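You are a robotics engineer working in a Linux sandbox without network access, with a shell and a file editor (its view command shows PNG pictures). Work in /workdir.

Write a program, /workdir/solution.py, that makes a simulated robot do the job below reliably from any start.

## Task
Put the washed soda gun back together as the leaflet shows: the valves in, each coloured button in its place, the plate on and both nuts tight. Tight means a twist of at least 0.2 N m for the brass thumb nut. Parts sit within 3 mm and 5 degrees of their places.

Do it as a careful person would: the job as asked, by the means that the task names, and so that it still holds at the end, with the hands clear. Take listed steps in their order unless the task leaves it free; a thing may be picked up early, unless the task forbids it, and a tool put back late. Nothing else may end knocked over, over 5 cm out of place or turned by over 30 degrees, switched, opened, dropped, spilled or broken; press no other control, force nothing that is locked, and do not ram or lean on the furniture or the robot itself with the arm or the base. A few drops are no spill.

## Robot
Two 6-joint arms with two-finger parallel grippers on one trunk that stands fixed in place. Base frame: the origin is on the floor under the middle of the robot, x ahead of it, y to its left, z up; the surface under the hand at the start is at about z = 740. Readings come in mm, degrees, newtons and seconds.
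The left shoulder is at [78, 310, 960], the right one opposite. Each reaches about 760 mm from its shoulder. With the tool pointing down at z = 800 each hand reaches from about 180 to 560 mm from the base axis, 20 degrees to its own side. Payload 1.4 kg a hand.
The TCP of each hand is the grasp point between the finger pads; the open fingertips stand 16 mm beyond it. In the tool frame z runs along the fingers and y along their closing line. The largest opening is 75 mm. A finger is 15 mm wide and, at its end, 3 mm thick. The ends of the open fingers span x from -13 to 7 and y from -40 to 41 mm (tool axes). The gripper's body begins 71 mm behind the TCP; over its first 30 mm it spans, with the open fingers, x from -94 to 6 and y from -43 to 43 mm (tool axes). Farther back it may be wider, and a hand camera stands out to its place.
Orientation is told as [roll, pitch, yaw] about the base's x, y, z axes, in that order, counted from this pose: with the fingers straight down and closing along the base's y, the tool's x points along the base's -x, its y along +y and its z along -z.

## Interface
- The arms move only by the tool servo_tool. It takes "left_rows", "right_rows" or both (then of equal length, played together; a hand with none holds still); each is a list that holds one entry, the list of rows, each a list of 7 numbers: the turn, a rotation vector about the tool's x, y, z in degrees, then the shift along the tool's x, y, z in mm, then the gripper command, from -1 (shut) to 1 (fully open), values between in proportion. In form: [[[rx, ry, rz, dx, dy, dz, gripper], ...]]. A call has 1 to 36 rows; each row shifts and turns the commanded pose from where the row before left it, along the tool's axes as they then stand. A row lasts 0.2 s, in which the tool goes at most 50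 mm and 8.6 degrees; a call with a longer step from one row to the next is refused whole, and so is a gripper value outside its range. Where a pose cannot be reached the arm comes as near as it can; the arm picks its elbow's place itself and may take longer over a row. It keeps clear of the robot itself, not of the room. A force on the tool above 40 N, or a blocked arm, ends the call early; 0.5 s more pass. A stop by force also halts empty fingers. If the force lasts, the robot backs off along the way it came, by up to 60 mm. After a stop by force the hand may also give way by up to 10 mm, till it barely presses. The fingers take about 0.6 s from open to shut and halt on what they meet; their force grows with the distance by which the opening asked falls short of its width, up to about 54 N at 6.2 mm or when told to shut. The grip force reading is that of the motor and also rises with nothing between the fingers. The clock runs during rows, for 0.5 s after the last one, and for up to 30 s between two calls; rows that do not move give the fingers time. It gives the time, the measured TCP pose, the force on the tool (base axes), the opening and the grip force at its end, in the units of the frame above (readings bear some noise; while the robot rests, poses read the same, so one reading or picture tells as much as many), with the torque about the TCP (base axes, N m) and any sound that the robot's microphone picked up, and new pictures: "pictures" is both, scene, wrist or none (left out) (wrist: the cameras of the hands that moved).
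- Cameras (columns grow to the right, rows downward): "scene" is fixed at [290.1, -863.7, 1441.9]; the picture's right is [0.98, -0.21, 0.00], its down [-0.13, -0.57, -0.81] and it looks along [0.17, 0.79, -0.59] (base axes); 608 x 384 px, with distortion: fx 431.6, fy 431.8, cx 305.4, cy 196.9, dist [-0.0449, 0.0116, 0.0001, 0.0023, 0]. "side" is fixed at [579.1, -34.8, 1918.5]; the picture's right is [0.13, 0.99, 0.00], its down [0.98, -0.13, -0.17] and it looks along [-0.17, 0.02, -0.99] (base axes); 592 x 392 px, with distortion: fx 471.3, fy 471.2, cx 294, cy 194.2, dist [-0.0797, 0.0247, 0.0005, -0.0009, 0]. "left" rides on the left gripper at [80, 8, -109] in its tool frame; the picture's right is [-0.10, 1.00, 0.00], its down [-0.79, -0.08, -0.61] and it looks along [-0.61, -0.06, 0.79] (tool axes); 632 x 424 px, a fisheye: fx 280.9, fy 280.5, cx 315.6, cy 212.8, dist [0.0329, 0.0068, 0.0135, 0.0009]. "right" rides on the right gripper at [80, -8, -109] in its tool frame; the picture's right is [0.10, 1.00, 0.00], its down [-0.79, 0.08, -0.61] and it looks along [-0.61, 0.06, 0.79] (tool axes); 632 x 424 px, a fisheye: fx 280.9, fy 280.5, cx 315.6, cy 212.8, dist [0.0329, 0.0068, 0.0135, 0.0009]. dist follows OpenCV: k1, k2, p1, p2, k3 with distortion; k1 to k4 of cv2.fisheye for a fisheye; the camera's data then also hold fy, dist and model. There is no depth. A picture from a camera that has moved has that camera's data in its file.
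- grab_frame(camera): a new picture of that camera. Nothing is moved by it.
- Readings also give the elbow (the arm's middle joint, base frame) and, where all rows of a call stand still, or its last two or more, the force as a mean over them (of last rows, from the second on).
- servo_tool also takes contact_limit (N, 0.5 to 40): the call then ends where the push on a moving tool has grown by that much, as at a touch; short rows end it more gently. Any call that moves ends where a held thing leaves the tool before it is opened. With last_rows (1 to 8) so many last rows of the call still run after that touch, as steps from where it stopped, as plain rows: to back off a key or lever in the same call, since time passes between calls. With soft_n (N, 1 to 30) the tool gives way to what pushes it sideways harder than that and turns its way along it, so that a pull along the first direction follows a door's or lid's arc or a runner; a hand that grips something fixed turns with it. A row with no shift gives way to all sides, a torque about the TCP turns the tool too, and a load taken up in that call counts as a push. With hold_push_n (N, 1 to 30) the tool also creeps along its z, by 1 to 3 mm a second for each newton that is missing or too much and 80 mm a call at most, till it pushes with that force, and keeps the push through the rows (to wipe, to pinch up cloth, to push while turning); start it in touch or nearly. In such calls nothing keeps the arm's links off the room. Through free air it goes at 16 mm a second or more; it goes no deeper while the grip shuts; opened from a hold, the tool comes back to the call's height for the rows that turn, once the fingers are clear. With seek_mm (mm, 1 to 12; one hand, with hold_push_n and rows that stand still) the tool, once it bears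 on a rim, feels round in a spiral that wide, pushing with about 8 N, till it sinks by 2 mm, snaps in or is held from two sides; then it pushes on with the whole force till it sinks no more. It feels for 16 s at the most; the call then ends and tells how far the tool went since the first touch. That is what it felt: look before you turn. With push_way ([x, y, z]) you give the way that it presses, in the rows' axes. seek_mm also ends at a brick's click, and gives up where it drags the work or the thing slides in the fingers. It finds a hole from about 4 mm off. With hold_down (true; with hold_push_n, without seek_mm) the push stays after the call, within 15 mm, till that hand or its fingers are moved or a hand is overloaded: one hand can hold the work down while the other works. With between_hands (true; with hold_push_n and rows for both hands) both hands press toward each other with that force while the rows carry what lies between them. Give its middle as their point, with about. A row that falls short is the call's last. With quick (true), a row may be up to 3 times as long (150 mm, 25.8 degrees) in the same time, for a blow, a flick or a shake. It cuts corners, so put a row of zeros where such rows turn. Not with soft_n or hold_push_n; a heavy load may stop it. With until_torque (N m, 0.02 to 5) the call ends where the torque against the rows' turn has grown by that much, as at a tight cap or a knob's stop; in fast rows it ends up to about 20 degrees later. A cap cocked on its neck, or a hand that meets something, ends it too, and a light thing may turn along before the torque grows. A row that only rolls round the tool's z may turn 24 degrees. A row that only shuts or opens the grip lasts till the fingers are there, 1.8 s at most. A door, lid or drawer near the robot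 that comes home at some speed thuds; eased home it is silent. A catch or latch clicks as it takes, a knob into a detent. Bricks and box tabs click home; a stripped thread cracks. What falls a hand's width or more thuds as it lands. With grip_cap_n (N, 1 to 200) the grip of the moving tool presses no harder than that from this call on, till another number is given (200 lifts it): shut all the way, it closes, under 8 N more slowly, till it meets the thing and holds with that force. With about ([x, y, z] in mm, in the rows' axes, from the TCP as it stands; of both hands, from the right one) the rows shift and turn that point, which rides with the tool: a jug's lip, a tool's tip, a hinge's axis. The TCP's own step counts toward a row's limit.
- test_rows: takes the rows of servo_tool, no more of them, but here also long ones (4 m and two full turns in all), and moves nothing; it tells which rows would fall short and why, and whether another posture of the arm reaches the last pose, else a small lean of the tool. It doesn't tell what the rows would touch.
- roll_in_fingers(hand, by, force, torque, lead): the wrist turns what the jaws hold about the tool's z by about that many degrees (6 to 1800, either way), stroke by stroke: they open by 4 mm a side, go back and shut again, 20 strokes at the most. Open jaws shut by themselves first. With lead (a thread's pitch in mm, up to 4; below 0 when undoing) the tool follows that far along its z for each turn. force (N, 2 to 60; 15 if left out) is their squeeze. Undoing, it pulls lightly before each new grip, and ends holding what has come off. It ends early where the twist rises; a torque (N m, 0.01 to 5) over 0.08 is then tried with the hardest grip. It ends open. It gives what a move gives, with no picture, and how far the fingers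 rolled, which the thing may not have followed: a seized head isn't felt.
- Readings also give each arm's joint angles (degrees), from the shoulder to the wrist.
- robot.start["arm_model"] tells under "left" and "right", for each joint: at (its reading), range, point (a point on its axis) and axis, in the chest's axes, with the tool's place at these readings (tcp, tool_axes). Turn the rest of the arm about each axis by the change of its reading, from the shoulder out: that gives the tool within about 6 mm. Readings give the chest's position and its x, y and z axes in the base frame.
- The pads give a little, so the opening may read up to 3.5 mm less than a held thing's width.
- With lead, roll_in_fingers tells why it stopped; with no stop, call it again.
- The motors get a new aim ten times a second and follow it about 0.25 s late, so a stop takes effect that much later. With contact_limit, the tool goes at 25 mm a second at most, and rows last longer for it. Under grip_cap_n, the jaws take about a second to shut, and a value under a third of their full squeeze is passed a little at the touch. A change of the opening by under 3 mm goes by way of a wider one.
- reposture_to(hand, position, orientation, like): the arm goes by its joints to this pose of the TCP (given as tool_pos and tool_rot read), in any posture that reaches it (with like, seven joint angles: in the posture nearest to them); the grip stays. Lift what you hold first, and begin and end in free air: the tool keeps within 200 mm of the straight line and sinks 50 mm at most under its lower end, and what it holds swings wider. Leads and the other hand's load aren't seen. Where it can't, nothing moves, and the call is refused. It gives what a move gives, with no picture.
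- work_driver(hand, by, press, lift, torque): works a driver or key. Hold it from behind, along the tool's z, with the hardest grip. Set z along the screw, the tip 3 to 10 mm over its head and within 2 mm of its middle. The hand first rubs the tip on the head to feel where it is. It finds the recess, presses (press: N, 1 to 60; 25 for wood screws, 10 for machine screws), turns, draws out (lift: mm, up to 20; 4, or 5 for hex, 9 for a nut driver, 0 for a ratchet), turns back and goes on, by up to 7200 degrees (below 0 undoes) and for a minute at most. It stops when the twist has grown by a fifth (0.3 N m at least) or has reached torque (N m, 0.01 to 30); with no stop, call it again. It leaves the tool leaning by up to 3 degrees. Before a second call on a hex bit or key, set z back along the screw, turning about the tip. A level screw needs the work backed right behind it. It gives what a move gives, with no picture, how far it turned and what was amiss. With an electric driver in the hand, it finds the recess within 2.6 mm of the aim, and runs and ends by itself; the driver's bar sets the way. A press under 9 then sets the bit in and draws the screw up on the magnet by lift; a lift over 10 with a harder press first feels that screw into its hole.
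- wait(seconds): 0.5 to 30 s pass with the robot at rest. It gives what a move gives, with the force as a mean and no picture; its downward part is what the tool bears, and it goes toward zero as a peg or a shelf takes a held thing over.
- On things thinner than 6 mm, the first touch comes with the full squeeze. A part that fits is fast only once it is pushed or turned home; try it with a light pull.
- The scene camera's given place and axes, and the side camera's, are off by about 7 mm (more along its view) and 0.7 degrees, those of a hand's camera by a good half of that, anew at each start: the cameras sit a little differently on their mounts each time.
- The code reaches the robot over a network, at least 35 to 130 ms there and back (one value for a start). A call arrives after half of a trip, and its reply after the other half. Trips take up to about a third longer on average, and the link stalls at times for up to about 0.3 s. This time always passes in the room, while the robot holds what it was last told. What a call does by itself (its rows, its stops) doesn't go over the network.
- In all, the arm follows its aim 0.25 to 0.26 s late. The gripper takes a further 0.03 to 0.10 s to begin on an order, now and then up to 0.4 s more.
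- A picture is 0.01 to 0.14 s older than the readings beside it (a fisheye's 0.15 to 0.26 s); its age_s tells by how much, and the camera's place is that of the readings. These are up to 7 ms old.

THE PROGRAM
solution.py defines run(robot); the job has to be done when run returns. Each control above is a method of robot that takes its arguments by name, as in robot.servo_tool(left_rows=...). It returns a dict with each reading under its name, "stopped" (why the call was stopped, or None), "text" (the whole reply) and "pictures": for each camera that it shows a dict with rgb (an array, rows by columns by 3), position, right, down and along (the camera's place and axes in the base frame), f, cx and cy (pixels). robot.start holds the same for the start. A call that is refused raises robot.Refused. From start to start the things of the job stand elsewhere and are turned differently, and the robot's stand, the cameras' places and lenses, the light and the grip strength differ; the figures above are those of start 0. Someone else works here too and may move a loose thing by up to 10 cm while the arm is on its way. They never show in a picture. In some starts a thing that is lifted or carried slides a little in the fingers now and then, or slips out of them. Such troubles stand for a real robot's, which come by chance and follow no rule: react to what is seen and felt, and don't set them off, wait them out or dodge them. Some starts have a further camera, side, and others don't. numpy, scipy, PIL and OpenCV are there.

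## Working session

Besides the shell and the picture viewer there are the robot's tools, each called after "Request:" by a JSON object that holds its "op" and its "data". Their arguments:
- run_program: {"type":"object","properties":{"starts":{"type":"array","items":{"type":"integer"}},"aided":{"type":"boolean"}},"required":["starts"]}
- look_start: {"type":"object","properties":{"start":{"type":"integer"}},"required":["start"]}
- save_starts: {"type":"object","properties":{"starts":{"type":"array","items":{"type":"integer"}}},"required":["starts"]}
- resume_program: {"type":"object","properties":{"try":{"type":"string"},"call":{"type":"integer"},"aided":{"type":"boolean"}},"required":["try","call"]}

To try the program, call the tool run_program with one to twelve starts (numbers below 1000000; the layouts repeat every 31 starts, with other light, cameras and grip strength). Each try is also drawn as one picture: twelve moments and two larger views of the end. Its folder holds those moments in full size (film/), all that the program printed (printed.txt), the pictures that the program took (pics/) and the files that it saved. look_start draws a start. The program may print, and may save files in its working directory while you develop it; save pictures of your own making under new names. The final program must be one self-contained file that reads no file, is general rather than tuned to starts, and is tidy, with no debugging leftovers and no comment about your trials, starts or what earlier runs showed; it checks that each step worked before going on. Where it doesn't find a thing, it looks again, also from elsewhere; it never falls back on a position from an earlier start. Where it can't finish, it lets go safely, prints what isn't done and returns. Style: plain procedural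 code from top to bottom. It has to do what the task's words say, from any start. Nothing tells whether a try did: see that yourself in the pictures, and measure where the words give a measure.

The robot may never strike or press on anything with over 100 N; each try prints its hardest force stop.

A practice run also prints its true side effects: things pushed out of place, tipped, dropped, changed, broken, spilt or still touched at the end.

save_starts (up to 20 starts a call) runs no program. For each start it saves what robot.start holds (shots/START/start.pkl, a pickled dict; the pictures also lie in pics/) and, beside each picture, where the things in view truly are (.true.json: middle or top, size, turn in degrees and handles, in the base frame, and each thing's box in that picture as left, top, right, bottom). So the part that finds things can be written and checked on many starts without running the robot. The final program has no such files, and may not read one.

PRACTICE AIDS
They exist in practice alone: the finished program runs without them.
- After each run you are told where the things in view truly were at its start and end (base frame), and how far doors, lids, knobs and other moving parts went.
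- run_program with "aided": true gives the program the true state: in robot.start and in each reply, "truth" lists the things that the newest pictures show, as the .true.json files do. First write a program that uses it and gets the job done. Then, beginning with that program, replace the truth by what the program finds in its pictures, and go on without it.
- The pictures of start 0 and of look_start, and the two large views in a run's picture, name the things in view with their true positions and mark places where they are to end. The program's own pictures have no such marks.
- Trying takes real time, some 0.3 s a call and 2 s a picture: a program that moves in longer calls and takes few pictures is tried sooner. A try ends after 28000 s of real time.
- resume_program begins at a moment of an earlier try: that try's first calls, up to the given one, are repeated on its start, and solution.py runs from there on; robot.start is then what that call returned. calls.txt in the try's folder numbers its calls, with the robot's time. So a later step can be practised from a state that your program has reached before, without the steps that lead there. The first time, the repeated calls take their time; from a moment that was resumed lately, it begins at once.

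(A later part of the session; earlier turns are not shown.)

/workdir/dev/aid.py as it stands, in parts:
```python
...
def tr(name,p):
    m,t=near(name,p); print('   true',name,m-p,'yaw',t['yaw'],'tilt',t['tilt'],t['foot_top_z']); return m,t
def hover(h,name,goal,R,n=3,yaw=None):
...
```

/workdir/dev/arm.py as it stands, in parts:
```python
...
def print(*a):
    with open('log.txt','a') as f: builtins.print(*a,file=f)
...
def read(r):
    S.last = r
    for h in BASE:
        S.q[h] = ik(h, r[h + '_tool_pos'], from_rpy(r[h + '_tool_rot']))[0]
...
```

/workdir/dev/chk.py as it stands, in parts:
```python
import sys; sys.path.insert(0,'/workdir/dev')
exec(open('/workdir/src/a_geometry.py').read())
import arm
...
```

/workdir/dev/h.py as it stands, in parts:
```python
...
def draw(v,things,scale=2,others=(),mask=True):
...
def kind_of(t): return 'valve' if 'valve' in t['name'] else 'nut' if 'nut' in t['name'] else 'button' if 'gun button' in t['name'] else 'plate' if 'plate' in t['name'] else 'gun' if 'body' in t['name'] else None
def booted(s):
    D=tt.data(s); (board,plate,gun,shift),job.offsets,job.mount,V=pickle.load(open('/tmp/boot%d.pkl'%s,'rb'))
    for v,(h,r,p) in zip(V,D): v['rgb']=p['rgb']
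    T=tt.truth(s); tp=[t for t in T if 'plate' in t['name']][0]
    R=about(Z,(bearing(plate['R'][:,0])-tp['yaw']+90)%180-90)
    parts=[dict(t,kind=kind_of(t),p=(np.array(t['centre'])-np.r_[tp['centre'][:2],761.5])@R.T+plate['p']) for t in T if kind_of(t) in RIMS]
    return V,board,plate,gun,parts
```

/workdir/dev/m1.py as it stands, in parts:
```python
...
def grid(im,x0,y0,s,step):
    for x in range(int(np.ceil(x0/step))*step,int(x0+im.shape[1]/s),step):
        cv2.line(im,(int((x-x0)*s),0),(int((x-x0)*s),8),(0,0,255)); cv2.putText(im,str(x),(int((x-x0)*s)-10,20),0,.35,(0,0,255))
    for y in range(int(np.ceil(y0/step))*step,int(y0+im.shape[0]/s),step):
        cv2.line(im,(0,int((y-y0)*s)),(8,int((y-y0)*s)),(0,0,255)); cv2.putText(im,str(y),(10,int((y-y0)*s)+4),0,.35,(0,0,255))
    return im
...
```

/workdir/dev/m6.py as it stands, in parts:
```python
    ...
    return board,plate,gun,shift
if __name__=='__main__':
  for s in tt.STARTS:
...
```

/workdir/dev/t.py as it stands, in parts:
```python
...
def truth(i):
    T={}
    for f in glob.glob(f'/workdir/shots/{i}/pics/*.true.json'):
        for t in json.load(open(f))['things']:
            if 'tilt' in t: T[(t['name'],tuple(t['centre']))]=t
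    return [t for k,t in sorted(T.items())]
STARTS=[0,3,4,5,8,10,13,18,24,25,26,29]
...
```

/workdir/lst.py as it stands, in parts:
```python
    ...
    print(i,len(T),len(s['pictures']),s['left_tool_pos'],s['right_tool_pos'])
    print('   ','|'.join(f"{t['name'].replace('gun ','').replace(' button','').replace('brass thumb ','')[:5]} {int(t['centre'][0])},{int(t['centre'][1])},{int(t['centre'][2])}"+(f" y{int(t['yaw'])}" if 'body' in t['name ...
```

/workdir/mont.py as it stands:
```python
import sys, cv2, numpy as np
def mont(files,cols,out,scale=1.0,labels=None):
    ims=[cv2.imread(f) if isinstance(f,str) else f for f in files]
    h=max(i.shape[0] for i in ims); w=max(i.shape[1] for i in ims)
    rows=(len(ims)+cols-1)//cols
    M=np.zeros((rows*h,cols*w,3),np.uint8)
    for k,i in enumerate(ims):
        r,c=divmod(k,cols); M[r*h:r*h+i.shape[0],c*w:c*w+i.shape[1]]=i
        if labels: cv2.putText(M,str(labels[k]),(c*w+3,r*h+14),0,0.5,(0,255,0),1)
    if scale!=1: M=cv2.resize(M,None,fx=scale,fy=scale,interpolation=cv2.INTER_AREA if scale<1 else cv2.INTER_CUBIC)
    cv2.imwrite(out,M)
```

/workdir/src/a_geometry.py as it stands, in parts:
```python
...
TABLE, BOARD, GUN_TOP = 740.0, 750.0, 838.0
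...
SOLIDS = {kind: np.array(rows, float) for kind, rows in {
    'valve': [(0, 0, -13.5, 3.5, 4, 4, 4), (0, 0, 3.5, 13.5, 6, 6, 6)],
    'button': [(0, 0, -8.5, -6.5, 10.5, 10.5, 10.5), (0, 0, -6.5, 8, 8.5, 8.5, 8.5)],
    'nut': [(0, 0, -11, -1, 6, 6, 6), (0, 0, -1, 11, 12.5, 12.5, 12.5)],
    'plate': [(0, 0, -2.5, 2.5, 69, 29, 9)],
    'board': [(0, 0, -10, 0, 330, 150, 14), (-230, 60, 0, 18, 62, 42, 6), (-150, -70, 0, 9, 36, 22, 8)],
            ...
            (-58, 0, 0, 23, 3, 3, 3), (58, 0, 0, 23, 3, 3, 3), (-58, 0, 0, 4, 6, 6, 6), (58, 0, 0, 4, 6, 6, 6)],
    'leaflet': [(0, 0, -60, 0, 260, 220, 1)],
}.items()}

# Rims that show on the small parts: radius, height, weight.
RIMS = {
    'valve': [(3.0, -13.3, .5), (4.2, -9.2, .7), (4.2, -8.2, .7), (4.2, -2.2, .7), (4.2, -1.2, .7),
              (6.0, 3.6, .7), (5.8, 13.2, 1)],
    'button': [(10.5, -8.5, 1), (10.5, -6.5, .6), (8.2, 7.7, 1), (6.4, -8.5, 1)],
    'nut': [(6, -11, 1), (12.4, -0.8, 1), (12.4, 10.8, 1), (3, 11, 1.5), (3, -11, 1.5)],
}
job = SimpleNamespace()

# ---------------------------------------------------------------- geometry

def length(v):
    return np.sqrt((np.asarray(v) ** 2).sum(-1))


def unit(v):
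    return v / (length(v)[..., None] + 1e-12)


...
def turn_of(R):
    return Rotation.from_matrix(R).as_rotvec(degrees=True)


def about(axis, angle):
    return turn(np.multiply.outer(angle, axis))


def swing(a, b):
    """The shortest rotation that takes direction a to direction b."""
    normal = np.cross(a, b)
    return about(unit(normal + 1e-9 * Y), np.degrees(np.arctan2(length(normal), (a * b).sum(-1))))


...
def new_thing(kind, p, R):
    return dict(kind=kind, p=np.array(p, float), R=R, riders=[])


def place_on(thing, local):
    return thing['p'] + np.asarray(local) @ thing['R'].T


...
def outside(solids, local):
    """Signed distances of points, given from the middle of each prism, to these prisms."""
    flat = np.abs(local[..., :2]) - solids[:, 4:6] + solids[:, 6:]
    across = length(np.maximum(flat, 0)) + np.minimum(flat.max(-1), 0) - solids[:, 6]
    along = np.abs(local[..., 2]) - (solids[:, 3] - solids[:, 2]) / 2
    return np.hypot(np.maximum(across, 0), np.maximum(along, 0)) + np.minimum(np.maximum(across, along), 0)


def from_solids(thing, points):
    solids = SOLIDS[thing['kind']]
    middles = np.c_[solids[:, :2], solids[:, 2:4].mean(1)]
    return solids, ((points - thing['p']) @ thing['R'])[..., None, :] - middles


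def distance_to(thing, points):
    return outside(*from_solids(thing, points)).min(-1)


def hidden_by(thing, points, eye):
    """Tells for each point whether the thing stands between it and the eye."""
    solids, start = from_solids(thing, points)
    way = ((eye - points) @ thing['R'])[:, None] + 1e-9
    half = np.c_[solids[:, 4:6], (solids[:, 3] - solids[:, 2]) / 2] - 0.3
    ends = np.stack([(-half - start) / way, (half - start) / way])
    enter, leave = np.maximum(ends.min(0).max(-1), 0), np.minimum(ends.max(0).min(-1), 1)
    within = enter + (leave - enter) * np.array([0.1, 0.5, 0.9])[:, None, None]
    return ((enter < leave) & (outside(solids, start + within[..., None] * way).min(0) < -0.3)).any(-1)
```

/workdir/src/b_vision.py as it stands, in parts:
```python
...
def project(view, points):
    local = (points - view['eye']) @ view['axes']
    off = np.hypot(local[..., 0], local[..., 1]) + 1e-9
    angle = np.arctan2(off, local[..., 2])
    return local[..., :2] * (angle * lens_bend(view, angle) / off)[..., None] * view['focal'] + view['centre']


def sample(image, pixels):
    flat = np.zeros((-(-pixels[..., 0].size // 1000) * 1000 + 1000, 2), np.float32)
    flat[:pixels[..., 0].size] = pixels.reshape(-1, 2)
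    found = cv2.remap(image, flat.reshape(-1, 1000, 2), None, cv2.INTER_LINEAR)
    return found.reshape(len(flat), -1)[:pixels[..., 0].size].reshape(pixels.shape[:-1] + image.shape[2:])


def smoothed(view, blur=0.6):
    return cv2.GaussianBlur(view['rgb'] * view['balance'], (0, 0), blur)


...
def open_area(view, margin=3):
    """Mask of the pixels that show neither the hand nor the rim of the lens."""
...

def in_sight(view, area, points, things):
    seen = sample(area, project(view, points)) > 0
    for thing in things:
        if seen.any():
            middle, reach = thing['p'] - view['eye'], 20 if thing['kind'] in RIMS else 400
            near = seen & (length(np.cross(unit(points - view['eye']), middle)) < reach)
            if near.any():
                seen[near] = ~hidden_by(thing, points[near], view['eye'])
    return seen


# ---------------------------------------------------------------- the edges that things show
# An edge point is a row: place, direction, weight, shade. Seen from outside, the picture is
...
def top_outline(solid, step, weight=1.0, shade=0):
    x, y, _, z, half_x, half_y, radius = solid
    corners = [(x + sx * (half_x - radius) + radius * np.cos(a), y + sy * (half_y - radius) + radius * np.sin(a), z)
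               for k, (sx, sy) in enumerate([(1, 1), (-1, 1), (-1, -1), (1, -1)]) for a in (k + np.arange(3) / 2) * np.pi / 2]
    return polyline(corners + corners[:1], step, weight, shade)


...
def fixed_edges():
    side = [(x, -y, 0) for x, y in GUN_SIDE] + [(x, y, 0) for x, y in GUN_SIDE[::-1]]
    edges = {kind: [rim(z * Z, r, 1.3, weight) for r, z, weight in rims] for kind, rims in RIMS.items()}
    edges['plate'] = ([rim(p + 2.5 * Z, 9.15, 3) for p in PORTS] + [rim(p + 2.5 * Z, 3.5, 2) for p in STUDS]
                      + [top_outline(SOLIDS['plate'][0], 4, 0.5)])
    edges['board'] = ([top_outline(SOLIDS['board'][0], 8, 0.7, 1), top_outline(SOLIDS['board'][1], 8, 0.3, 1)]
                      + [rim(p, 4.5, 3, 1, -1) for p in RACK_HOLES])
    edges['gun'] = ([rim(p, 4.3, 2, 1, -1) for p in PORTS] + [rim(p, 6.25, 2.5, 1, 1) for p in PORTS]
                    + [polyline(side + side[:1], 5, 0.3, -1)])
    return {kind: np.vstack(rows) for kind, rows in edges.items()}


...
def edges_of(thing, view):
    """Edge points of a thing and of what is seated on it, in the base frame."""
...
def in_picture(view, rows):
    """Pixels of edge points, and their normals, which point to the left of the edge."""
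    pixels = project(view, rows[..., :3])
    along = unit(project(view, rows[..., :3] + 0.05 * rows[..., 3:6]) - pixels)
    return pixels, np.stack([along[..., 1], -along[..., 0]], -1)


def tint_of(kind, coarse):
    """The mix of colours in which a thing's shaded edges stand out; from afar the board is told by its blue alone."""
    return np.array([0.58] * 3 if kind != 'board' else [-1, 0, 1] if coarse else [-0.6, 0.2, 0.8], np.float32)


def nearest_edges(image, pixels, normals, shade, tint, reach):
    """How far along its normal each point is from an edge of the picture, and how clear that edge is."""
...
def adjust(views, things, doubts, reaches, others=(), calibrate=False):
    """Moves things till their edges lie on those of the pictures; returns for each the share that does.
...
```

View /workdir/v/a.png

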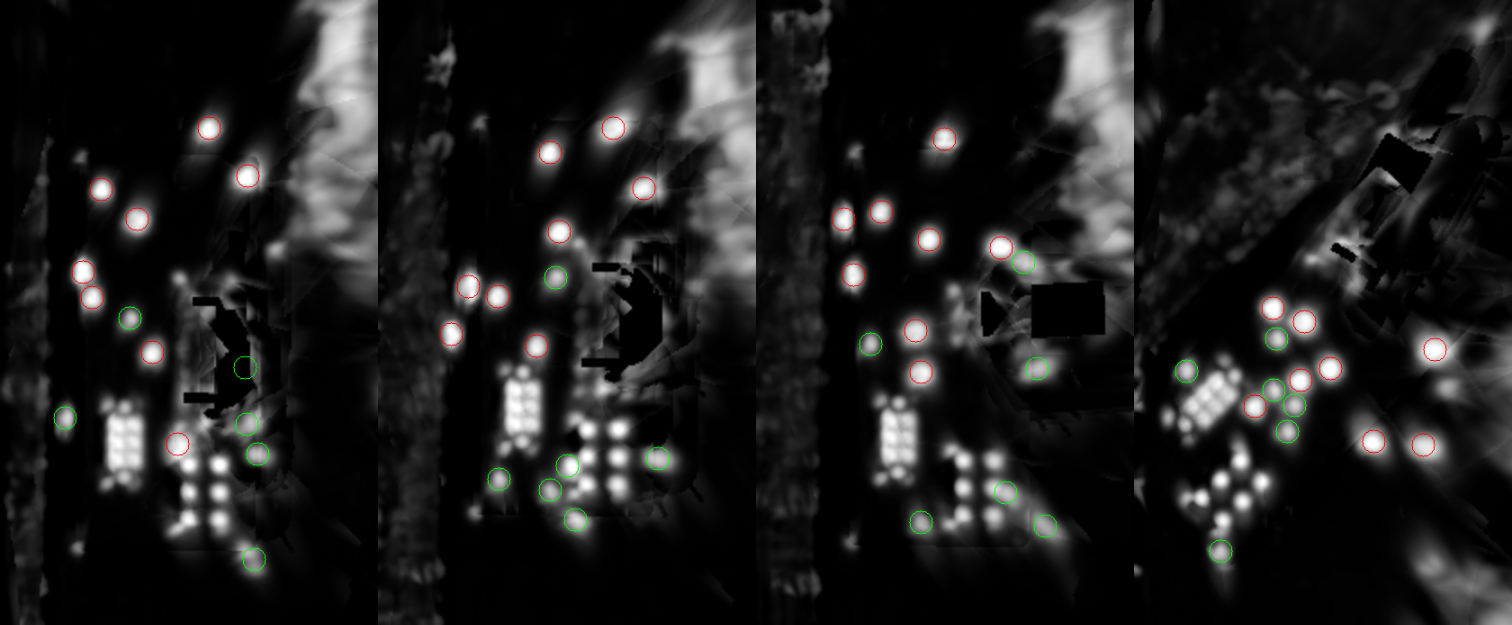

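```bash
cd /workdir/dev && cat > m9.py <<'E'
from h import *
from m1 import grid
ims=[]
def ortho(V,P):
    acc=0;n=1e-6
    for v in V:
        u=project(v,P); w=sample(open_area(v),u)*(200/length(P-v['eye']))**6
        acc=acc+sample(v['rgb'],u)*w[...,None]; n=n+w
    return np.ascontiguousarray((acc/n[...,None])[...,::-1].astype(np.uint8))
for s in tt.STARTS[:12]:
    V,board,plate,gun,parts=booted(s)
    x,y=np.meshgrid(np.arange(40,560,1.4),np.arange(110,330,1.4))
    ims.append(grid(ortho(V[:10],place_on(board,np.stack([x,y,0*x-10],-1))),40,110,1/1.4,50))
mont(ims,4,'../v/a.png')
V,board,plate,gun,parts=booted(8); ims=[]
for sl in (45,50,55,60):
    x,y=np.meshgrid(np.arange(40,620,1.6),np.arange(-20,400,1.6)); R=about(Z,-6)@about(X,sl)
    P=place_on(board,np.stack([x-150,y,0*x],-1)@R.T+[150,193,-10]); acc=[]
    for v in V[2:10]:
        u=project(v,P); acc.append(np.where(sample(open_area(v),u)[...,None]>0,sample(v['rgb'],u),np.nan))
    import warnings; warnings.simplefilter('ignore')
    ims.append(grid(np.ascontiguousarray(np.nan_to_num(np.nanmean(acc,0))[...,::-1].astype(np.uint8)),40,-20,1/1.6,50))
mont(ims,4,'../v/b.png'); mont([cv2.imread('../v/a.png'),cv2.imread('../v/b.png')],1,'../v/a.png'); im=cv2.imread('../v/a.png'); cv2.imwrite('../v/a.png',im[:750])
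E
time python m9.py
```

```text
real	0m5.824s
user	0m5.406s
sys	0m0.630s
```

View /workdir/v/a.png

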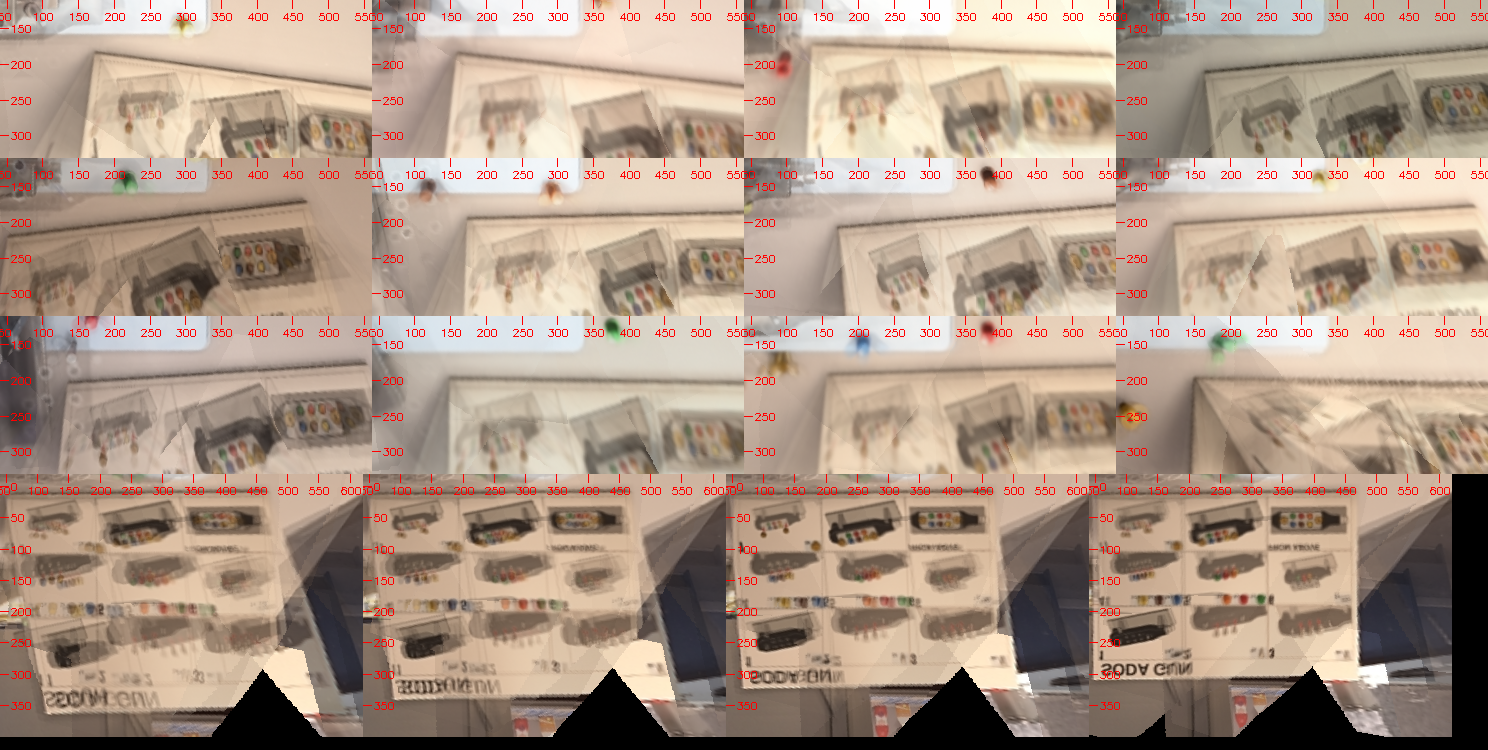

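```bash
cd /workdir/dev && python - <<'E'
from h import *
for s in range(31):
    T=tt.truth(s); tp=[t for t in T if 'plate' in t['name']][0]; R=about(Z,tp['yaw']); o=np.r_[tp['centre'][:2],750]+R@[150,70,0]
    out=[]
    for t in T:
        if kind_of(t) in RIMS and (t['tilt']>0 or round(t['foot_top_z'][0]) not in (740,750)):
            out.append('%s t%d y%d z%d b%s'%(t['name'].replace('gun ','').replace('brass thumb ',''),t['tilt'],t['yaw'],t['centre'][2],((t['centre']-o)@R)[:2].round().astype(int)))
    g=[t for t in T if 'body' in t['name']][0]
    print(s,len(T),'board',o[:2].round(),tp['yaw'],tp['foot_top_z'][1],'gun',g['centre'][:2],g['yaw'],g['tilt'],'|','; '.join(out))
E
```

```text
0 16 board [423.  66.] -90.0 764.0 gun [488.0, 63.0] -90.0 0 | valve t83 y-5 z745 b[-344  150]
1 16 board [470.   5.] -90.0 764.0 gun [543.0, 17.0] 100.0 0 | 
2 16 board [470. 155.] -90.0 764.0 gun [535.0, 153.0] -90.0 0 | 
3 16 board [520.  55.] -90.0 764.0 gun [585.0, 53.0] -90.0 0 | orange button t95 y-4 z749 b[357  99]; red button t180 y-75 z748 b[ 217 -185]
4 15 board [520.   5.] -90.0 764.0 gun [585.0, 3.0] -90.0 0 | red button t180 y-157 z748 b[ 98 187]
5 16 board [462. -30.] -89.0 764.0 gun [525.0, -32.0] -89.0 0 | brown button t95 y-102 z749 b[-68 166]
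6 16 board [513.   7.] -90.0 764.0 gun [590.0, -19.0] -174.0 1 | 
7 15 board [456.   5.] -91.0 764.0 gun [602.0, 35.0] 5.0 1 | 
8 16 board [470.   5.] -90.0 764.0 gun [535.0, 3.0] -90.0 0 | brown button t180 y-71 z748 b[ -31 -188]
9 16 board [370.  55.] -90.0 764.0 gun [515.0, 158.0] -174.0 4 | 
10 16 board [470.  55.] -90.0 764.0 gun [576.0, 64.0] -12.0 1 | nut t180 y127 z751 b[376 -20]
11 16 board [420.  55.] -90.0 764.0 gun [548.0, 69.0] 93.0 3 | 
12 16 board [420.   5.] -90.0 764.0 gun [588.0, 7.0] 20.0 3 | 
13 16 board [470. -45.] -90.0 764.0 gun [535.0, -47.0] -90.0 0 | nut t90 y-96 z752 b[ 119 -169]; red button t180 y169 z748 b[364 -65]; yellow button t95 y81 z749 b[ 44 164]
14 16 board [420. 105.] -90.0 764.0 gun [485.0, 103.0] -90.0 0 | 
15 16 board [470.   5.] -90.0 764.0 gun [535.0, 3.0] -90.0 0 | 
16 16 board [370.  55.] -90.0 764.0 gun [495.0, 74.0] -74.0 0 | 
17 16 board [460. -47.] -90.0 764.0 gun [493.0, -73.0] -84.0 0 | 
18 16 board [420. -45.] -90.0 764.0 gun [485.0, -47.0] -90.0 0 | red button t35 y91 z753 b[ 190 -163]
19 16 board [470.   5.] -90.0 764.0 gun [628.0, 30.0] -1.0 1 | 
20 16 board [470.  55.] -90.0 764.0 gun [530.0, 30.0] 92.0 0 | 
21 16 board [513. -72.] -89.0 764.0 gun [578.0, -72.0] -89.0 0 | valve t83 y73 z745 b[-141  167]
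22 16 board [420. -95.] -90.0 764.0 gun [485.0, -97.0] -90.0 0 | 
23 16 board [370.  55.] -90.0 764.0 gun [523.0, 85.0] 134.0 4 | 
24 16 board [470.  55.] -90.0 764.0 gun [621.0, -6.0] -4.0 1 | yellow button t95 y-3 z749 b[348   4]
25 16 board [520.   5.] -90.0 764.0 gun [645.0, 13.0] -27.0 1 | valve t44 y28 z752 b[-334   89]
26 16 board [469.  55.] -90.0 764.0 gun [500.0, 64.0] -92.0 0 | nut t64 y94 z751 b[ 93 162]; brown button t180 y-97 z748 b[ 16 184]; valve t83 y80 z745 b[-165  164]
27 16 board [470. -95.] -90.0 764.0 gun [599.0, -76.0] 86.0 0 | valve t83 y72 z745 b[-182  168]
28 16 board [420.   5.] -90.0 764.0 gun [485.0, 3.0] -90.0 0 | valve t83 y-172 z745 b[-350   83]
29 16 board [435.  88.] -45.0 764.0 gun [547.0, -172.0] 122.0 1 | 
30 16 board [470.   5.] -90.0 764.0 gun [573.0, -36.0] 167.0 1 | 
```

```bash
cd /workdir && python - <<'E'
s=open('src/a_geometry.py').read()
s=s.replace("'leaflet': [(0, 0, -60, 0, 260, 220, 1)],","'leaflet': [(0, 0, -40, 0, 210, 149, 1)],")
open('src/a_geometry.py','w').write(s)
s=open('src/b_vision.py').read()
s=s.replace("""    return {kind: np.vstack(rows) for kind""","""    edges['leaflet'] = [top_outline(SOLIDS['leaflet'][0], 10)]
    return {kind: np.vstack(rows) for kind""")
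a=s.index('def in_sight'); b=s.index('# ------------------------------------------------------------'+'---- the edges')
s=s[:a]+'''def in_sight(view, area, points, things):
    seen = sample(area, project(view, points)) > 0
    sight = unit(points - view['eye'])
    for thing in things:
        middle = thing['p'] - view['eye']
        near = seen & (middle @ middle - np.maximum(sight @ middle, 0) ** 2 < RADIUS[thing['kind']] ** 2)
        if near.any():
            seen[near] = ~hidden_by(thing, points[near], view['eye'])
    return seen


'''+s[b:]
open('src/b_vision.py','w').write(s)
s=open('src/a_geometry.py').read()
s=s.replace("""
# Rims that show""","""RADIUS = {'valve': 15, 'button': 14, 'nut': 17, 'plate': 75, 'board': 365, 'gun': 180, 'leaflet': 260}

# Rims that show""")
a=s.index('def hidden_by')
s=s[:a]+'''def hidden_by(thing, points, eye):
    """Tells for each point whether the thing stands between it and the eye."""
    solids, start = from_solids(thing, points)
    way = ((eye - points) @ thing['R'])[:, None] + 1e-9
    half = np.c_[solids[:, 4:6], (solids[:, 3] - solids[:, 2]) / 2] - 0.3
    middle, span = -start / way, half / np.abs(way)
    enter, leave = np.maximum((middle - span).max(-1), 0), np.minimum((middle + span).min(-1), 1)
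    point, solid = crossed = np.nonzero(enter < leave)
    within = enter[crossed] + (leave - enter)[crossed] * np.array([[0.1], [0.5], [0.9]])
    hidden = np.zeros(len(points), bool)
    hidden[point[outside(solids[solid], start[crossed] + within[..., None] * way[point, 0]).min(0) < -0.3]] = True
    return hidden


def ground_at(points):
    """Height of the board or the table under these points."""
    level = np.concatenate([points[..., :2], np.full(points.shape[:-1] + (1,), BOARD - 5)], -1)
    return np.where(distance_to(job.board, level) < 0, BOARD, TABLE)


def resting_height(kind, axis):
    """How high the middle of a small part with this axis is over its lowest point."""
    solids = SOLIDS[kind]
    return (solids[:, 4:5] * length(axis[:2]) - solids[:, 2:4] * axis[2]).max()
'''
open('src/a_geometry.py','w').write(s)
E
cat > src/c_parts.py <<'E'


# ---------------------------------------------------------------- finding the small parts

LYING_TILT = {'valve': 84, 'button': 96, 'nut': 90}


def find_leaflet(views):
    """Fits the leaflet, which stands behind the board's right half and leans back."""
    guesses = [new_thing('leaflet', place_on(job.board, [x, 270, 120]), job.board['R'] @ about(X, 61)) for x in (265, 310, 355, 400)]
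    shares = [adjust(views, [one], [40, 40, 2, 2, 2, 8], (28, 20, 12, 7, 4, 2.5), [job.gun])[0] for one in guesses]
    return guesses[int(np.argmax(shares))]


def study(view):
    """Adds to a view the maps by which small parts are told: edge directions, cornerness and colour."""
    image = np.sqrt(smoothed(view) + 10) * 16
    slope = cv2.Scharr(image, -1, 1, 0) / 32 + 1j * cv2.Scharr(image, -1, 0, 1) / 32
    direction, energy = (slope ** 2).sum(2), (np.abs(slope) ** 2).sum(2)
    maps = np.dstack([direction.real, direction.imag, energy]).astype(np.float32)
    wide = cv2.GaussianBlur(maps, (0, 0), 3.5)
    corner = np.log1p(np.maximum(0.47 * wide[..., 2] - length(wide[..., :2]) / 2, 0) / 6)
    rgb = smoothed(view)
    vivid = np.clip((1 - (rgb.min(2) + 12) / (rgb.max(2) + 12) - 0.25) / 0.2, 0, 1)
    return dict(view, area=open_area(view), direction=maps[..., :2] / (maps[..., 2:] + 30), corner=corner, vivid=vivid)


def part_at(kind, spot, axis, ground):
    return new_thing(kind, [spot[0], spot[1], ground + resting_height(kind, axis)], swing(Z, axis))


def axes_at(tilt, step):
    return about(Z, np.arange(0, 360, step)) @ about(Y, tilt) @ Z


def inner_points(part):
    """Points inside a part, wide enough apart to tell the colour of most of its picture."""
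    return place_on(part, [(0.5 * solid[4] * x, 0.5 * solid[4] * y, z) for solid in SOLIDS[part['kind']]
                           for z in np.arange(solid[2] + 2.5, solid[3] - 2, 3.5) for x, y in ((1, 0), (0, 1), (-1, 0), (0, -1))])


def likeness(views, part, shifts):
    """How well the pictures show the part at each of these shifts from its place."""
    total, count = 0, 0.05
    for view in views:
        rows = edges_of(part, view)
        whole = ~hidden_by(part, rows[:, :3], view['eye'])
        rows, inner = rows[whole], inner_points(part)
        pixels, normals = in_picture(view, rows)
        moves = (project(view, part['p'] + shifts) - project(view, part['p']))[:, None]
        weights = rows[:, 6] * sample(view['area'], pixels + moves) / rows[:, 6].sum()
        wanted = np.c_[normals[:, 0] ** 2 - normals[:, 1] ** 2, 2 * normals[:, 0] * normals[:, 1]]
        edges = ((sample(view['direction'], pixels + moves) * wanted).sum(-1) * weights).sum(1)
        vivid = sample(view['vivid'], project(view, inner) + moves).mean(1)
        amiss = vivid if part['kind'] == 'valve' else 1 - vivid
        near = min(1, 200 / length(part['p'] - view['eye'])) ** 3
        total, count = total + near * (edges - 0.3 * amiss * weights.sum(1)), count + near * weights.sum(1)
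    return total / count


def best_match(views, guesses, span, step):
    steps = np.arange(-span, span + 0.1, step)
    shifts = np.stack([*np.meshgrid(steps, steps), np.zeros((len(steps),) * 2)], -1).reshape(-1, 3)
    scores = np.array([likeness(views, part, shifts) for part in guesses])
    k, shift = np.unravel_index(scores.argmax(), scores.shape)
    return dict(guesses[k], p=guesses[k]['p'] + shifts[shift], score=scores[k, shift])
E
cd dev && cat > m10.py <<'E'
from h import *
ims=[]
for s in tt.STARTS:
    V,board,plate,gun,parts=booted(s); job.board,job.gun=board,gun; t0=time.time()
    L=find_leaflet(V[2:10]); print(s,((L['p']-board['p'])@board['R']).round(),turn_of(board['R'].T@L['R']).round(1),adjust(V[2:10],[L],[1]*6,(2,),[gun]),round(time.time()-t0,1))
    if s in (8,29): ims+=[draw(v,[L],.8,[gun]) for v in (V[4],V[7],V[9])]
mont(ims,3,'../v/a.png')
E
python m10.py
```

```text
0 [371. 280. 125.] [60.6  3.9  6.6] [0.79] 1.4
3 [359. 274. 121.] [61.1  3.1  5.7] [0.65] 1.2
4 [342. 251. 124.] [61.   1.   1.8] [0.72] 1.3
5 [377. 260. 121.] [60.8 -2.7 -4.3] [0.64] 1.4
8 [267. 264. 121.] [62.1 -3.  -5.1] [0.62] 1.4
10 [385. 259. 125.] [61.1 -0.8 -1.2] [0.81] 1.3
13 [386. 258. 123.] [61.6 -3.3 -3.6] [0.65] 1.3
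18 [334. 258. 123.] [61.7 -2.5 -2.4] [0.64] 1.3
24 [348. 258. 122.] [61.6 -2.2 -2.9] [0.66] 1.2
25 [356. 266. 121.] [61.3  0.2  0.8] [0.71] 1.2
26 [374. 258. 122.] [60.9 -1.7 -1.5] [0.62] 1.1
29 [355. 269. 121.] [60.2  0.5  1. ] [0.74] 1.2
```

View /workdir/v/a.png

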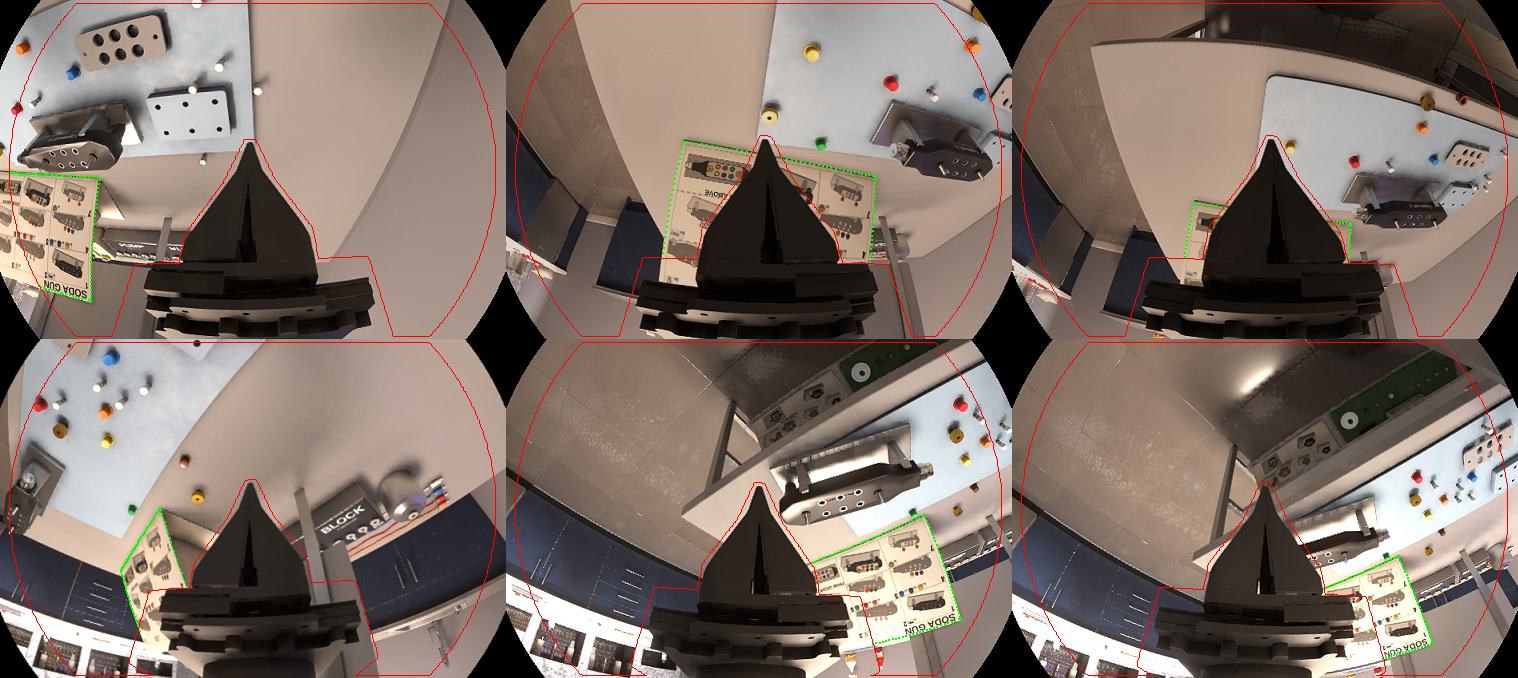

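```bash
cd /workdir && python - <<'E'
s=open('src/a_geometry.py').read()
a=s.index('def ground_at'); b=s.index('def resting_height')
s=s[:a]+'''def ground_at(points):
    """Height of the table, or of the highest known face, under these points."""
    ground = np.full(points.shape[:-1], TABLE)
    for thing in (job.board, job.plate, job.gun):
        solids, local = from_solids(thing, points)
        top = points[..., 2:] - local[..., 2] + (solids[:, 3] - solids[:, 2]) / 2
        under = (outside(solids, local * [1, 1, 0]) < 0) & (top < points[..., 2:])
        ground = np.maximum(ground, (top * under).max(-1))
    return ground


'''+s[b:]
open('src/a_geometry.py','w').write(s)
E
cat >> src/c_parts.py <<'E'


def sight_weights(view, points):
    seen = in_sight(view, open_area(view, 7), points, [job.gun, job.leaflet])
    return seen * np.minimum(1, 300 / length(points - view['eye'])) ** 2


def table_grid(cell):
    """Points 10 mm over the table and over all that is low on it, as far round the board as a part may get."""
    xs, ys = np.meshgrid(np.arange(-480, 480, cell), np.arange(-200, 330, cell))
    points = place_on(job.board, np.stack([xs, ys, 0 * xs + 30], -1))
    points[..., 2] = ground_at(points) + 10
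    return points


def likely_spots(views, grid):
    """Places where all views that see them show something small, the clearest first."""
    total, count = 0, 0.3
    for view in views:
        coarse = grid[::2, ::2]
        weight = cv2.resize(sight_weights(view, coarse.reshape(-1, 3)).reshape(coarse.shape[:2]), grid.shape[1::-1])
        total, count = total + weight * sample(view['corner'], project(view, grid)), count + weight
    vote = (total / count).astype(np.float32)
    peaks = (vote == cv2.dilate(vote, np.ones((5, 5), np.uint8))) & (vote > 1.3)
    return grid[peaks][np.argsort(-vote[peaks])]


def identify(views, spot, kinds, span=7.5):
    """The small part, in the pose, that explains the pictures of this spot best."""
    weights = np.array([sight_weights(view, spot[None])[0] / length(spot - view['eye']) for view in views])
    views = [views[k] for k in np.argsort(-weights)[:4] if weights[k] > 0]
    if not views:
        return None
    ground = spot[2] - 10
    best = best_match(views, [part_at(kind, spot, axis, ground) for kind in kinds for axis in (Z, -Z)], span, 1.5)
    return best
E
cd dev && cat > m11.py <<'E'
from h import *
for s in map(int,sys.argv[1:]):
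    V,job.board,job.plate,job.gun,parts=booted(s); job.leaflet=find_leaflet(V[2:10]); t0=time.time()
    S=[study(v) for v in V[:10]]; t1=time.time(); spots=likely_spots(S,table_grid(3.)); t2=time.time(); out=[]; fal=[]
    for sp in spots:
        w=np.array([sight_weights(v,sp[None])[0]/length(sp-v['eye']) for v in S]); W=[S[k] for k in np.argsort(-w)[:4] if w[k]>0]
        if not W: continue
        r=[best_match(W,[part_at(k,sp,a,sp[2]-10) for a in A],7.5,1.5)['score'] for k in RIMS for A in ([Z],[-Z],axes_at(LYING_TILT[k],30))]
        t=min(parts,key=lambda t:length(t['p']-sp)); d=length((t['p']-sp)[:2]); r=(np.array(r)*100).round().astype(int).reshape(3,3)
        if d<12: out.append('%-6s t%3d d%2d %s'%(t['name'].split()[0][:6] if t['kind']=='button' else t['kind'],t['tilt'],d,' | '.join('%3d%3d%3d'%tuple(a) for a in r)))
        else: fal.append((r.max(),r.argmax(),int(d)))
    print(s,len(spots),np.diff([t0,t1,t2,time.time()])); print('\n'.join(sorted(out))); print('false',[tuple(map(int,f)) for f in sorted(fal)[::-1][:8]])
E
python m11.py 13 26
```

```text
13 71 [ 0.84  0.41 25.89]
blue   t  0 d 6   5  8  6 |  49 40 23 |  28 27 12
brown  t  0 d 7  -2 -3  9 |  59 37 45 |  20 19 26
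green  t  0 d 6   1  4  5 |  61 38 37 |  22 29 19
nut    t  0 d 8  -2  1  3 |  19 26 16 |  47 30 12
nut    t 90 d 3   6 17  2 |  33 24 29 |  24 24 29
nut    t 90 d11   4  0  9 |  -1 -2 12 |   9  7  4
orange t  0 d 7   4  3  4 |  60 38 38 |  28 32 16
red    t180 d 6  18 10  5 |  39 44 20 |  21 22 10
valve  t  0 d 0  34 23 22 |  -8-18 -5 | -19-11 -8
valve  t  0 d 2  32 11 18 |  -8 -8  2 | -14-10 -4
valve  t  0 d 2  43 23 17 |  -9-15 -5 | -18-12 -9
valve  t  0 d 3  32 14 19 | -11-20 -6 | -19-15 -7
valve  t  0 d 3  35 17 21 | -15-21 -8 | -21-13-11
valve  t  0 d 5  38 16 16 |  -7-15  2 | -14-13 -6
yellow t 95 d 7   6  7 11 |   9 14 16 |   0  1  5
false [(28, 1, 145), (22, 0, 92), (21, 2, 113), (21, 0, 43), (20, 2, 130), (20, 0, 62), (20, 0, 55), (19, 2, 123)]
26 64 [ 0.89  0.42 22.05]
blue   t  0 d 6  -6 -6  3 |  62 40 45 |  24 27 26
brown  t180 d 2   5  1  9 |  49 46 49 |  17 14 26
green  t  0 d 7  13  9  8 |  48 31 27 |  16 20 10
nut    t  0 d 2   5 10  2 |  19 26 16 |  44 21  7
nut    t 64 d 1   4 -1  7 |  27 14 27 |  29 23 26
orange t  0 d 5  15  7  4 |  27 14 17 |  10 15  5
red    t  0 d 7   1  0  4 |  54 32 43 |  23 24 26
valve  t  0 d 1  39 22 17 |  -3-15 -4 | -12 -9 -3
valve  t  0 d 2  40 18 17 |  -4-18 -7 | -13-12 -7
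valve  t  0 d 3  39 20 20 |  -3-15  3 | -21-12 -9
valve  t  0 d 5  39 25 15 | -14-16 -1 |  -8-14 -7
valve  t  0 d11  16 21 15 | -16-16-12 | -27-16-15
valve  t 83 d 9  10  9 18 |  -5-11 -4 | -21-18-13
valve  t 83 d11  16  8 14 | -23-16 -7 | -16-20-12
yellow t  0 d 6   9  9  5 |  41 25 17 |  20 21  8
false [(39, 5, 17), (35, 0, 244), (24, 2, 102), (22, 2, 125), (22, 2, 89), (22, 1, 134), (21, 2, 90), (21, 0, 120)]
```

```bash
cd /workdir/dev && cat > m12.py <<'E'
from h import *
ims=[]
def cropped(v,t,n=34,sc=3,both=True):
    u=project(v,t['p']); im=cv2.copyMakeBorder(v['rgb'][...,::-1],n,n,n,n,0); x,y=np.clip(np.rint(u).astype(int),0,[631,423])
    a=cv2.resize(im[y:y+2*n,x:x+2*n],None,fx=sc,fy=sc,interpolation=cv2.INTER_CUBIC); b=a.copy()
    rows=edges_of(t,v); rows=rows[in_sight(v,open_area(v,2),rows[:,:3],[t]+t['riders'])]
    for q in (project(v,rows[:,:3])-[x-n,y-n]+.5)*sc-.5:
        i,j=np.rint(q).astype(int)
        if 0<=i<len(a) and 0<=j<len(a): b[j,i]=(0,255,0) if t['kind']=='valve' else (255,0,255)
    return np.hstack([a,b]) if both else b
if __name__=='__main__':
  for s in (13,26,25,24):
    V,job.board,job.plate,job.gun,parts=booted(s); seen=set()
    for v in V[10:]:
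        tg=v['tag']; k=kind_of(tg)
        if k not in RIMS or (k,tg['tilt']) in seen or (s in (25,24) and tg['tilt']==0 and k!='valve'): continue
        seen.add((k,tg['tilt'])); t=min(parts,key=lambda t:length(np.array(t['centre'])-tg['centre']))
        g=750 if tg['foot_top_z'][0]>748 else 740; A=[Z] if tg['tilt']==0 else [-Z] if tg['tilt']==180 else axes_at(tg['tilt'],10)
        b=best_match([study(v)],[part_at(k,t['p'],a,g) for a in A],12,1.); q=adjust([v],[b],[2,2,.5,.3,.3,5],(2.5,2,1.5,1.5))
        im=cropped(v,b); cv2.putText(im,'%d t%d %.2f %.2f d%.0f'%(s,tg['tilt'],b['score'],q[0],length(b['p']-v['eye'])),(2,12),0,.45,(0,0,0)); ims.append(im)
  mont(ims,4,'../v/a.png',.95)
E
python m12.py
```

```text
(no output)
```

View /workdir/v/a.png

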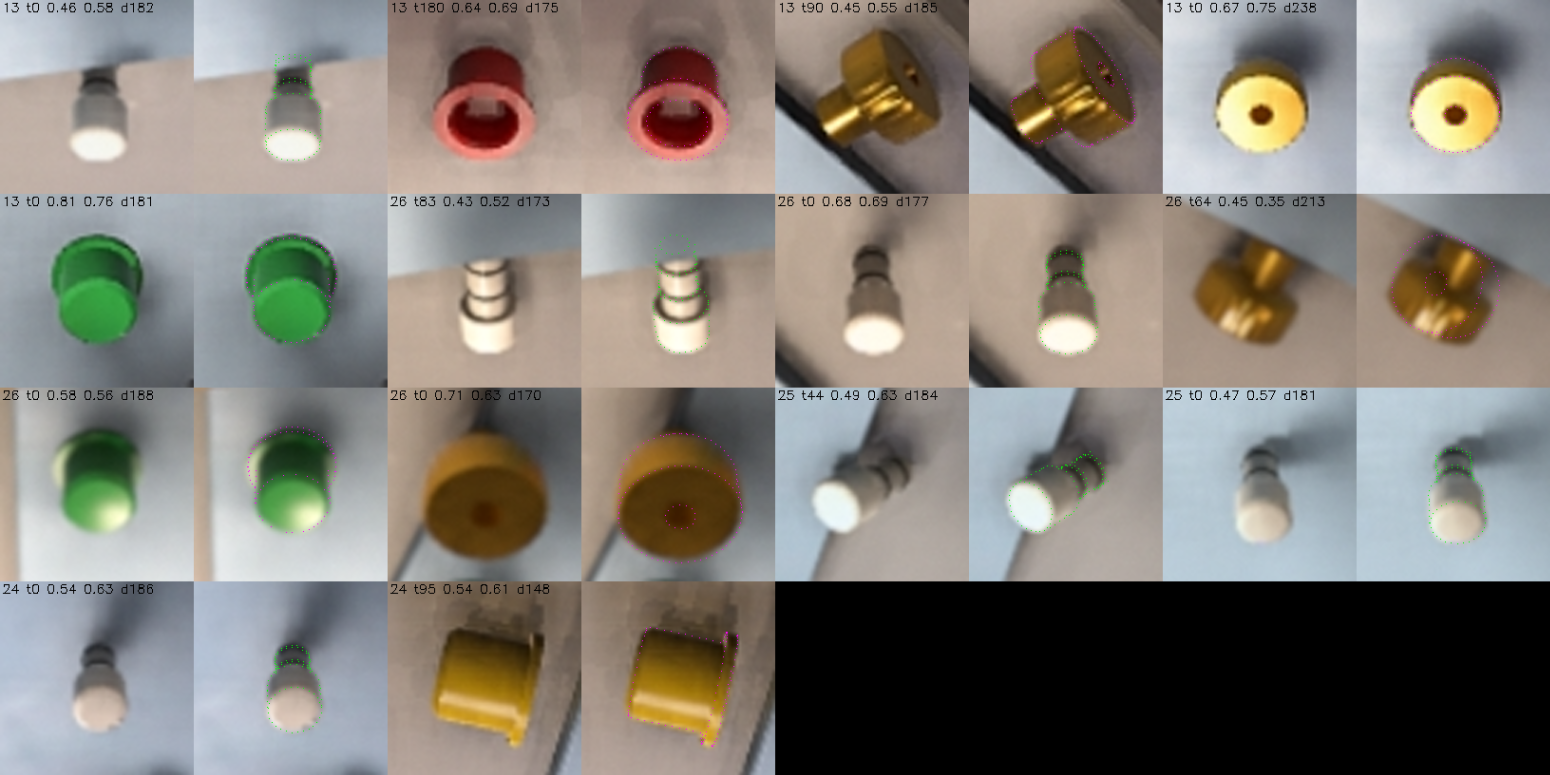

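```bash
cd /workdir/dev && cat > m13.py <<'E'
from h import *
data={k:[] for k in RIMS}; OBS=[]
for s in tt.STARTS:
    V,job.board,job.plate,job.gun,parts=booted(s)
    for v in V[10:]:
        sv=None
        for t in parts:
            k=t['kind']; d=length(t['p']-v['eye'])
            if d>215 or t['tilt'] not in (0,83,95,90,180) or not in_sight(v,open_area(v,25),t['p'][None],[job.gun])[0]: continue
            sv=sv or study(v); g=750 if t['foot_top_z'][0]>748 else 740
            A=[Z] if t['tilt']==0 else [-Z] if t['tilt']==180 else axes_at(t['tilt'],10)
            b=best_match([sv],[part_at(k,t['p'],a,g) for a in A],10,1.)
            if b['score']<.35: continue
            adjust([v],[b],[2,2,.5,.2,.2,5],(2.5,2,1.5,1.5),[job.board,job.gun])
            rows=edges_of(b,v); ids=np.concatenate([np.full(len(rim(z*Z,r,1.3)),i) for i,(r,z,w) in enumerate(RIMS[k])]); loc=(rows[:,:3]-b['p'])@b['R']
            ids=np.r_[ids,len(RIMS[k])+(length(loc[len(ids):,:2])>SOLIDS[k][0,4]+.1)*(k!='button')]
            ok=in_sight(v,open_area(v),rows[:,:3],[b,job.board,job.gun]); rows,ids,loc=rows[ok],ids[ok],loc[ok]
            if len(rows)<20: continue
            u,n=in_picture(v,rows); miss,q=nearest_edges(smoothed(v),u,n,rows[:,7],tint_of('',0),2)
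            sl=((project(v,rows[:,:3]+.01*np.eye(3)[:,None])-u)*n).sum(-1).T/.01
            ag=(sample(sv['direction'],u)*np.c_[n[:,0]**2-n[:,1]**2,2*n[:,0]*n[:,1]]).sum(1)
            data[k].append((ids,miss,q,sl,(sl*(unit(loc*[1,1,0])@b['R'].T)).sum(1),sl@b['R'][:,2],ag,t['tilt']))
for k,D in data.items():
    m=len(RIMS[k])+2; H=np.eye(2*m)/.4**2; g=np.zeros(2*m)
    for ids,miss,q,sl,jr,jz,ag,tl in D:
        J=np.zeros((len(ids),2*m)); J[np.arange(len(ids)),2*ids]=jr; J[np.arange(len(ids)),2*ids+1]=jz
        w=q**2/(1+miss**2)/4; A=sl; N=np.linalg.inv(A.T@(A*w[:,None])+np.diag([1e-3,1e-3,1])); P=np.diag(w)-(A*w[:,None])@N@(A*w[:,None]).T
        H+=J.T@P@J; g+=J.T@P@miss
    x=np.linalg.solve(H,g).reshape(-1,2); ids=np.concatenate([d[0] for d in D]); ag=np.concatenate([d[6] for d in D]); up=np.concatenate([np.full(len(d[0]),d[7]==0) for d in D])
    print(k,len(D))
    for i in range(m):
        if (ids==i).any(): print('  ',RIMS[k][i] if i<m-2 else 'flank',x[i],'n',(ids==i).sum(),'agree up %.2f other %.2f'%(ag[(ids==i)&up].sum()/(1e-9+((ids==i)&up).sum()),ag[(ids==i)&~up].sum()/(1e-9+((ids==i)&~up).sum())))
E
time python m13.py
```

```text
valve 91
   (3.0, -13.3, 0.5) [0.02 0.  ] n 34 agree up 0.00 other 0.14
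   (4.2, -9.2, 0.7) [ 0.06 -0.14] n 1172 agree up 0.64 other 0.44
   (4.2, -8.2, 0.7) [0.01 0.12] n 1170 agree up 0.41 other 0.29
   (4.2, -2.2, 0.7) [0.04 0.07] n 1029 agree up 0.59 other 0.67
   (4.2, -1.2, 0.7) [0.09 0.05] n 935 agree up 0.37 other 0.33
   (6.0, 3.6, 0.7) [-0.13 -0.21] n 1506 agree up 0.51 other 0.46
   (5.8, 13.2, 1) [-0.02  0.1 ] n 2510 agree up 0.75 other 0.73
   flank [0.02 0.  ] n 1174 agree up 0.73 other 0.27
   flank [-0.05  0.  ] n 918 agree up 0.66 other 0.50
button 105
   (10.5, -8.5, 1) [0.04 0.32] n 3020 agree up 0.84 other 0.78
   (10.5, -6.5, 0.6) [ 0.18 -0.63] n 3584 agree up 0.70 other 0.43
   (8.2, 7.7, 1) [ 0.19 -0.1 ] n 2651 agree up 0.73 other 0.74
   (6.4, -8.5, 1) [0.45 0.17] n 277 agree up 0.00 other 0.76
   flank [-0.1 -0. ] n 1472 agree up 0.75 other 0.71
nut 31
   (6, -11, 1) [ 0.42 -0.28] n 318 agree up 0.62 other 0.66
   (12.4, -0.8, 1) [0.07 0.52] n 1051 agree up 0.65 other 0.48
   (12.4, 10.8, 1) [-0.08 -0.06] n 1690 agree up 0.83 other 0.75
   (3, 11, 1.5) [ 0.12 -0.16] n 364 agree up 0.90 other 0.28
   (3, -11, 1.5) [ 0.15 -0.14] n 61 agree up 0.00 other 0.71
   flank [0.2 0. ] n 68 agree up 0.55 other 0.66
   flank [ 0.31 -0.  ] n 384 agree up 0.83 other 0.82
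real	0m23.774s
user	0m23.302s
sys	0m0.688s
```

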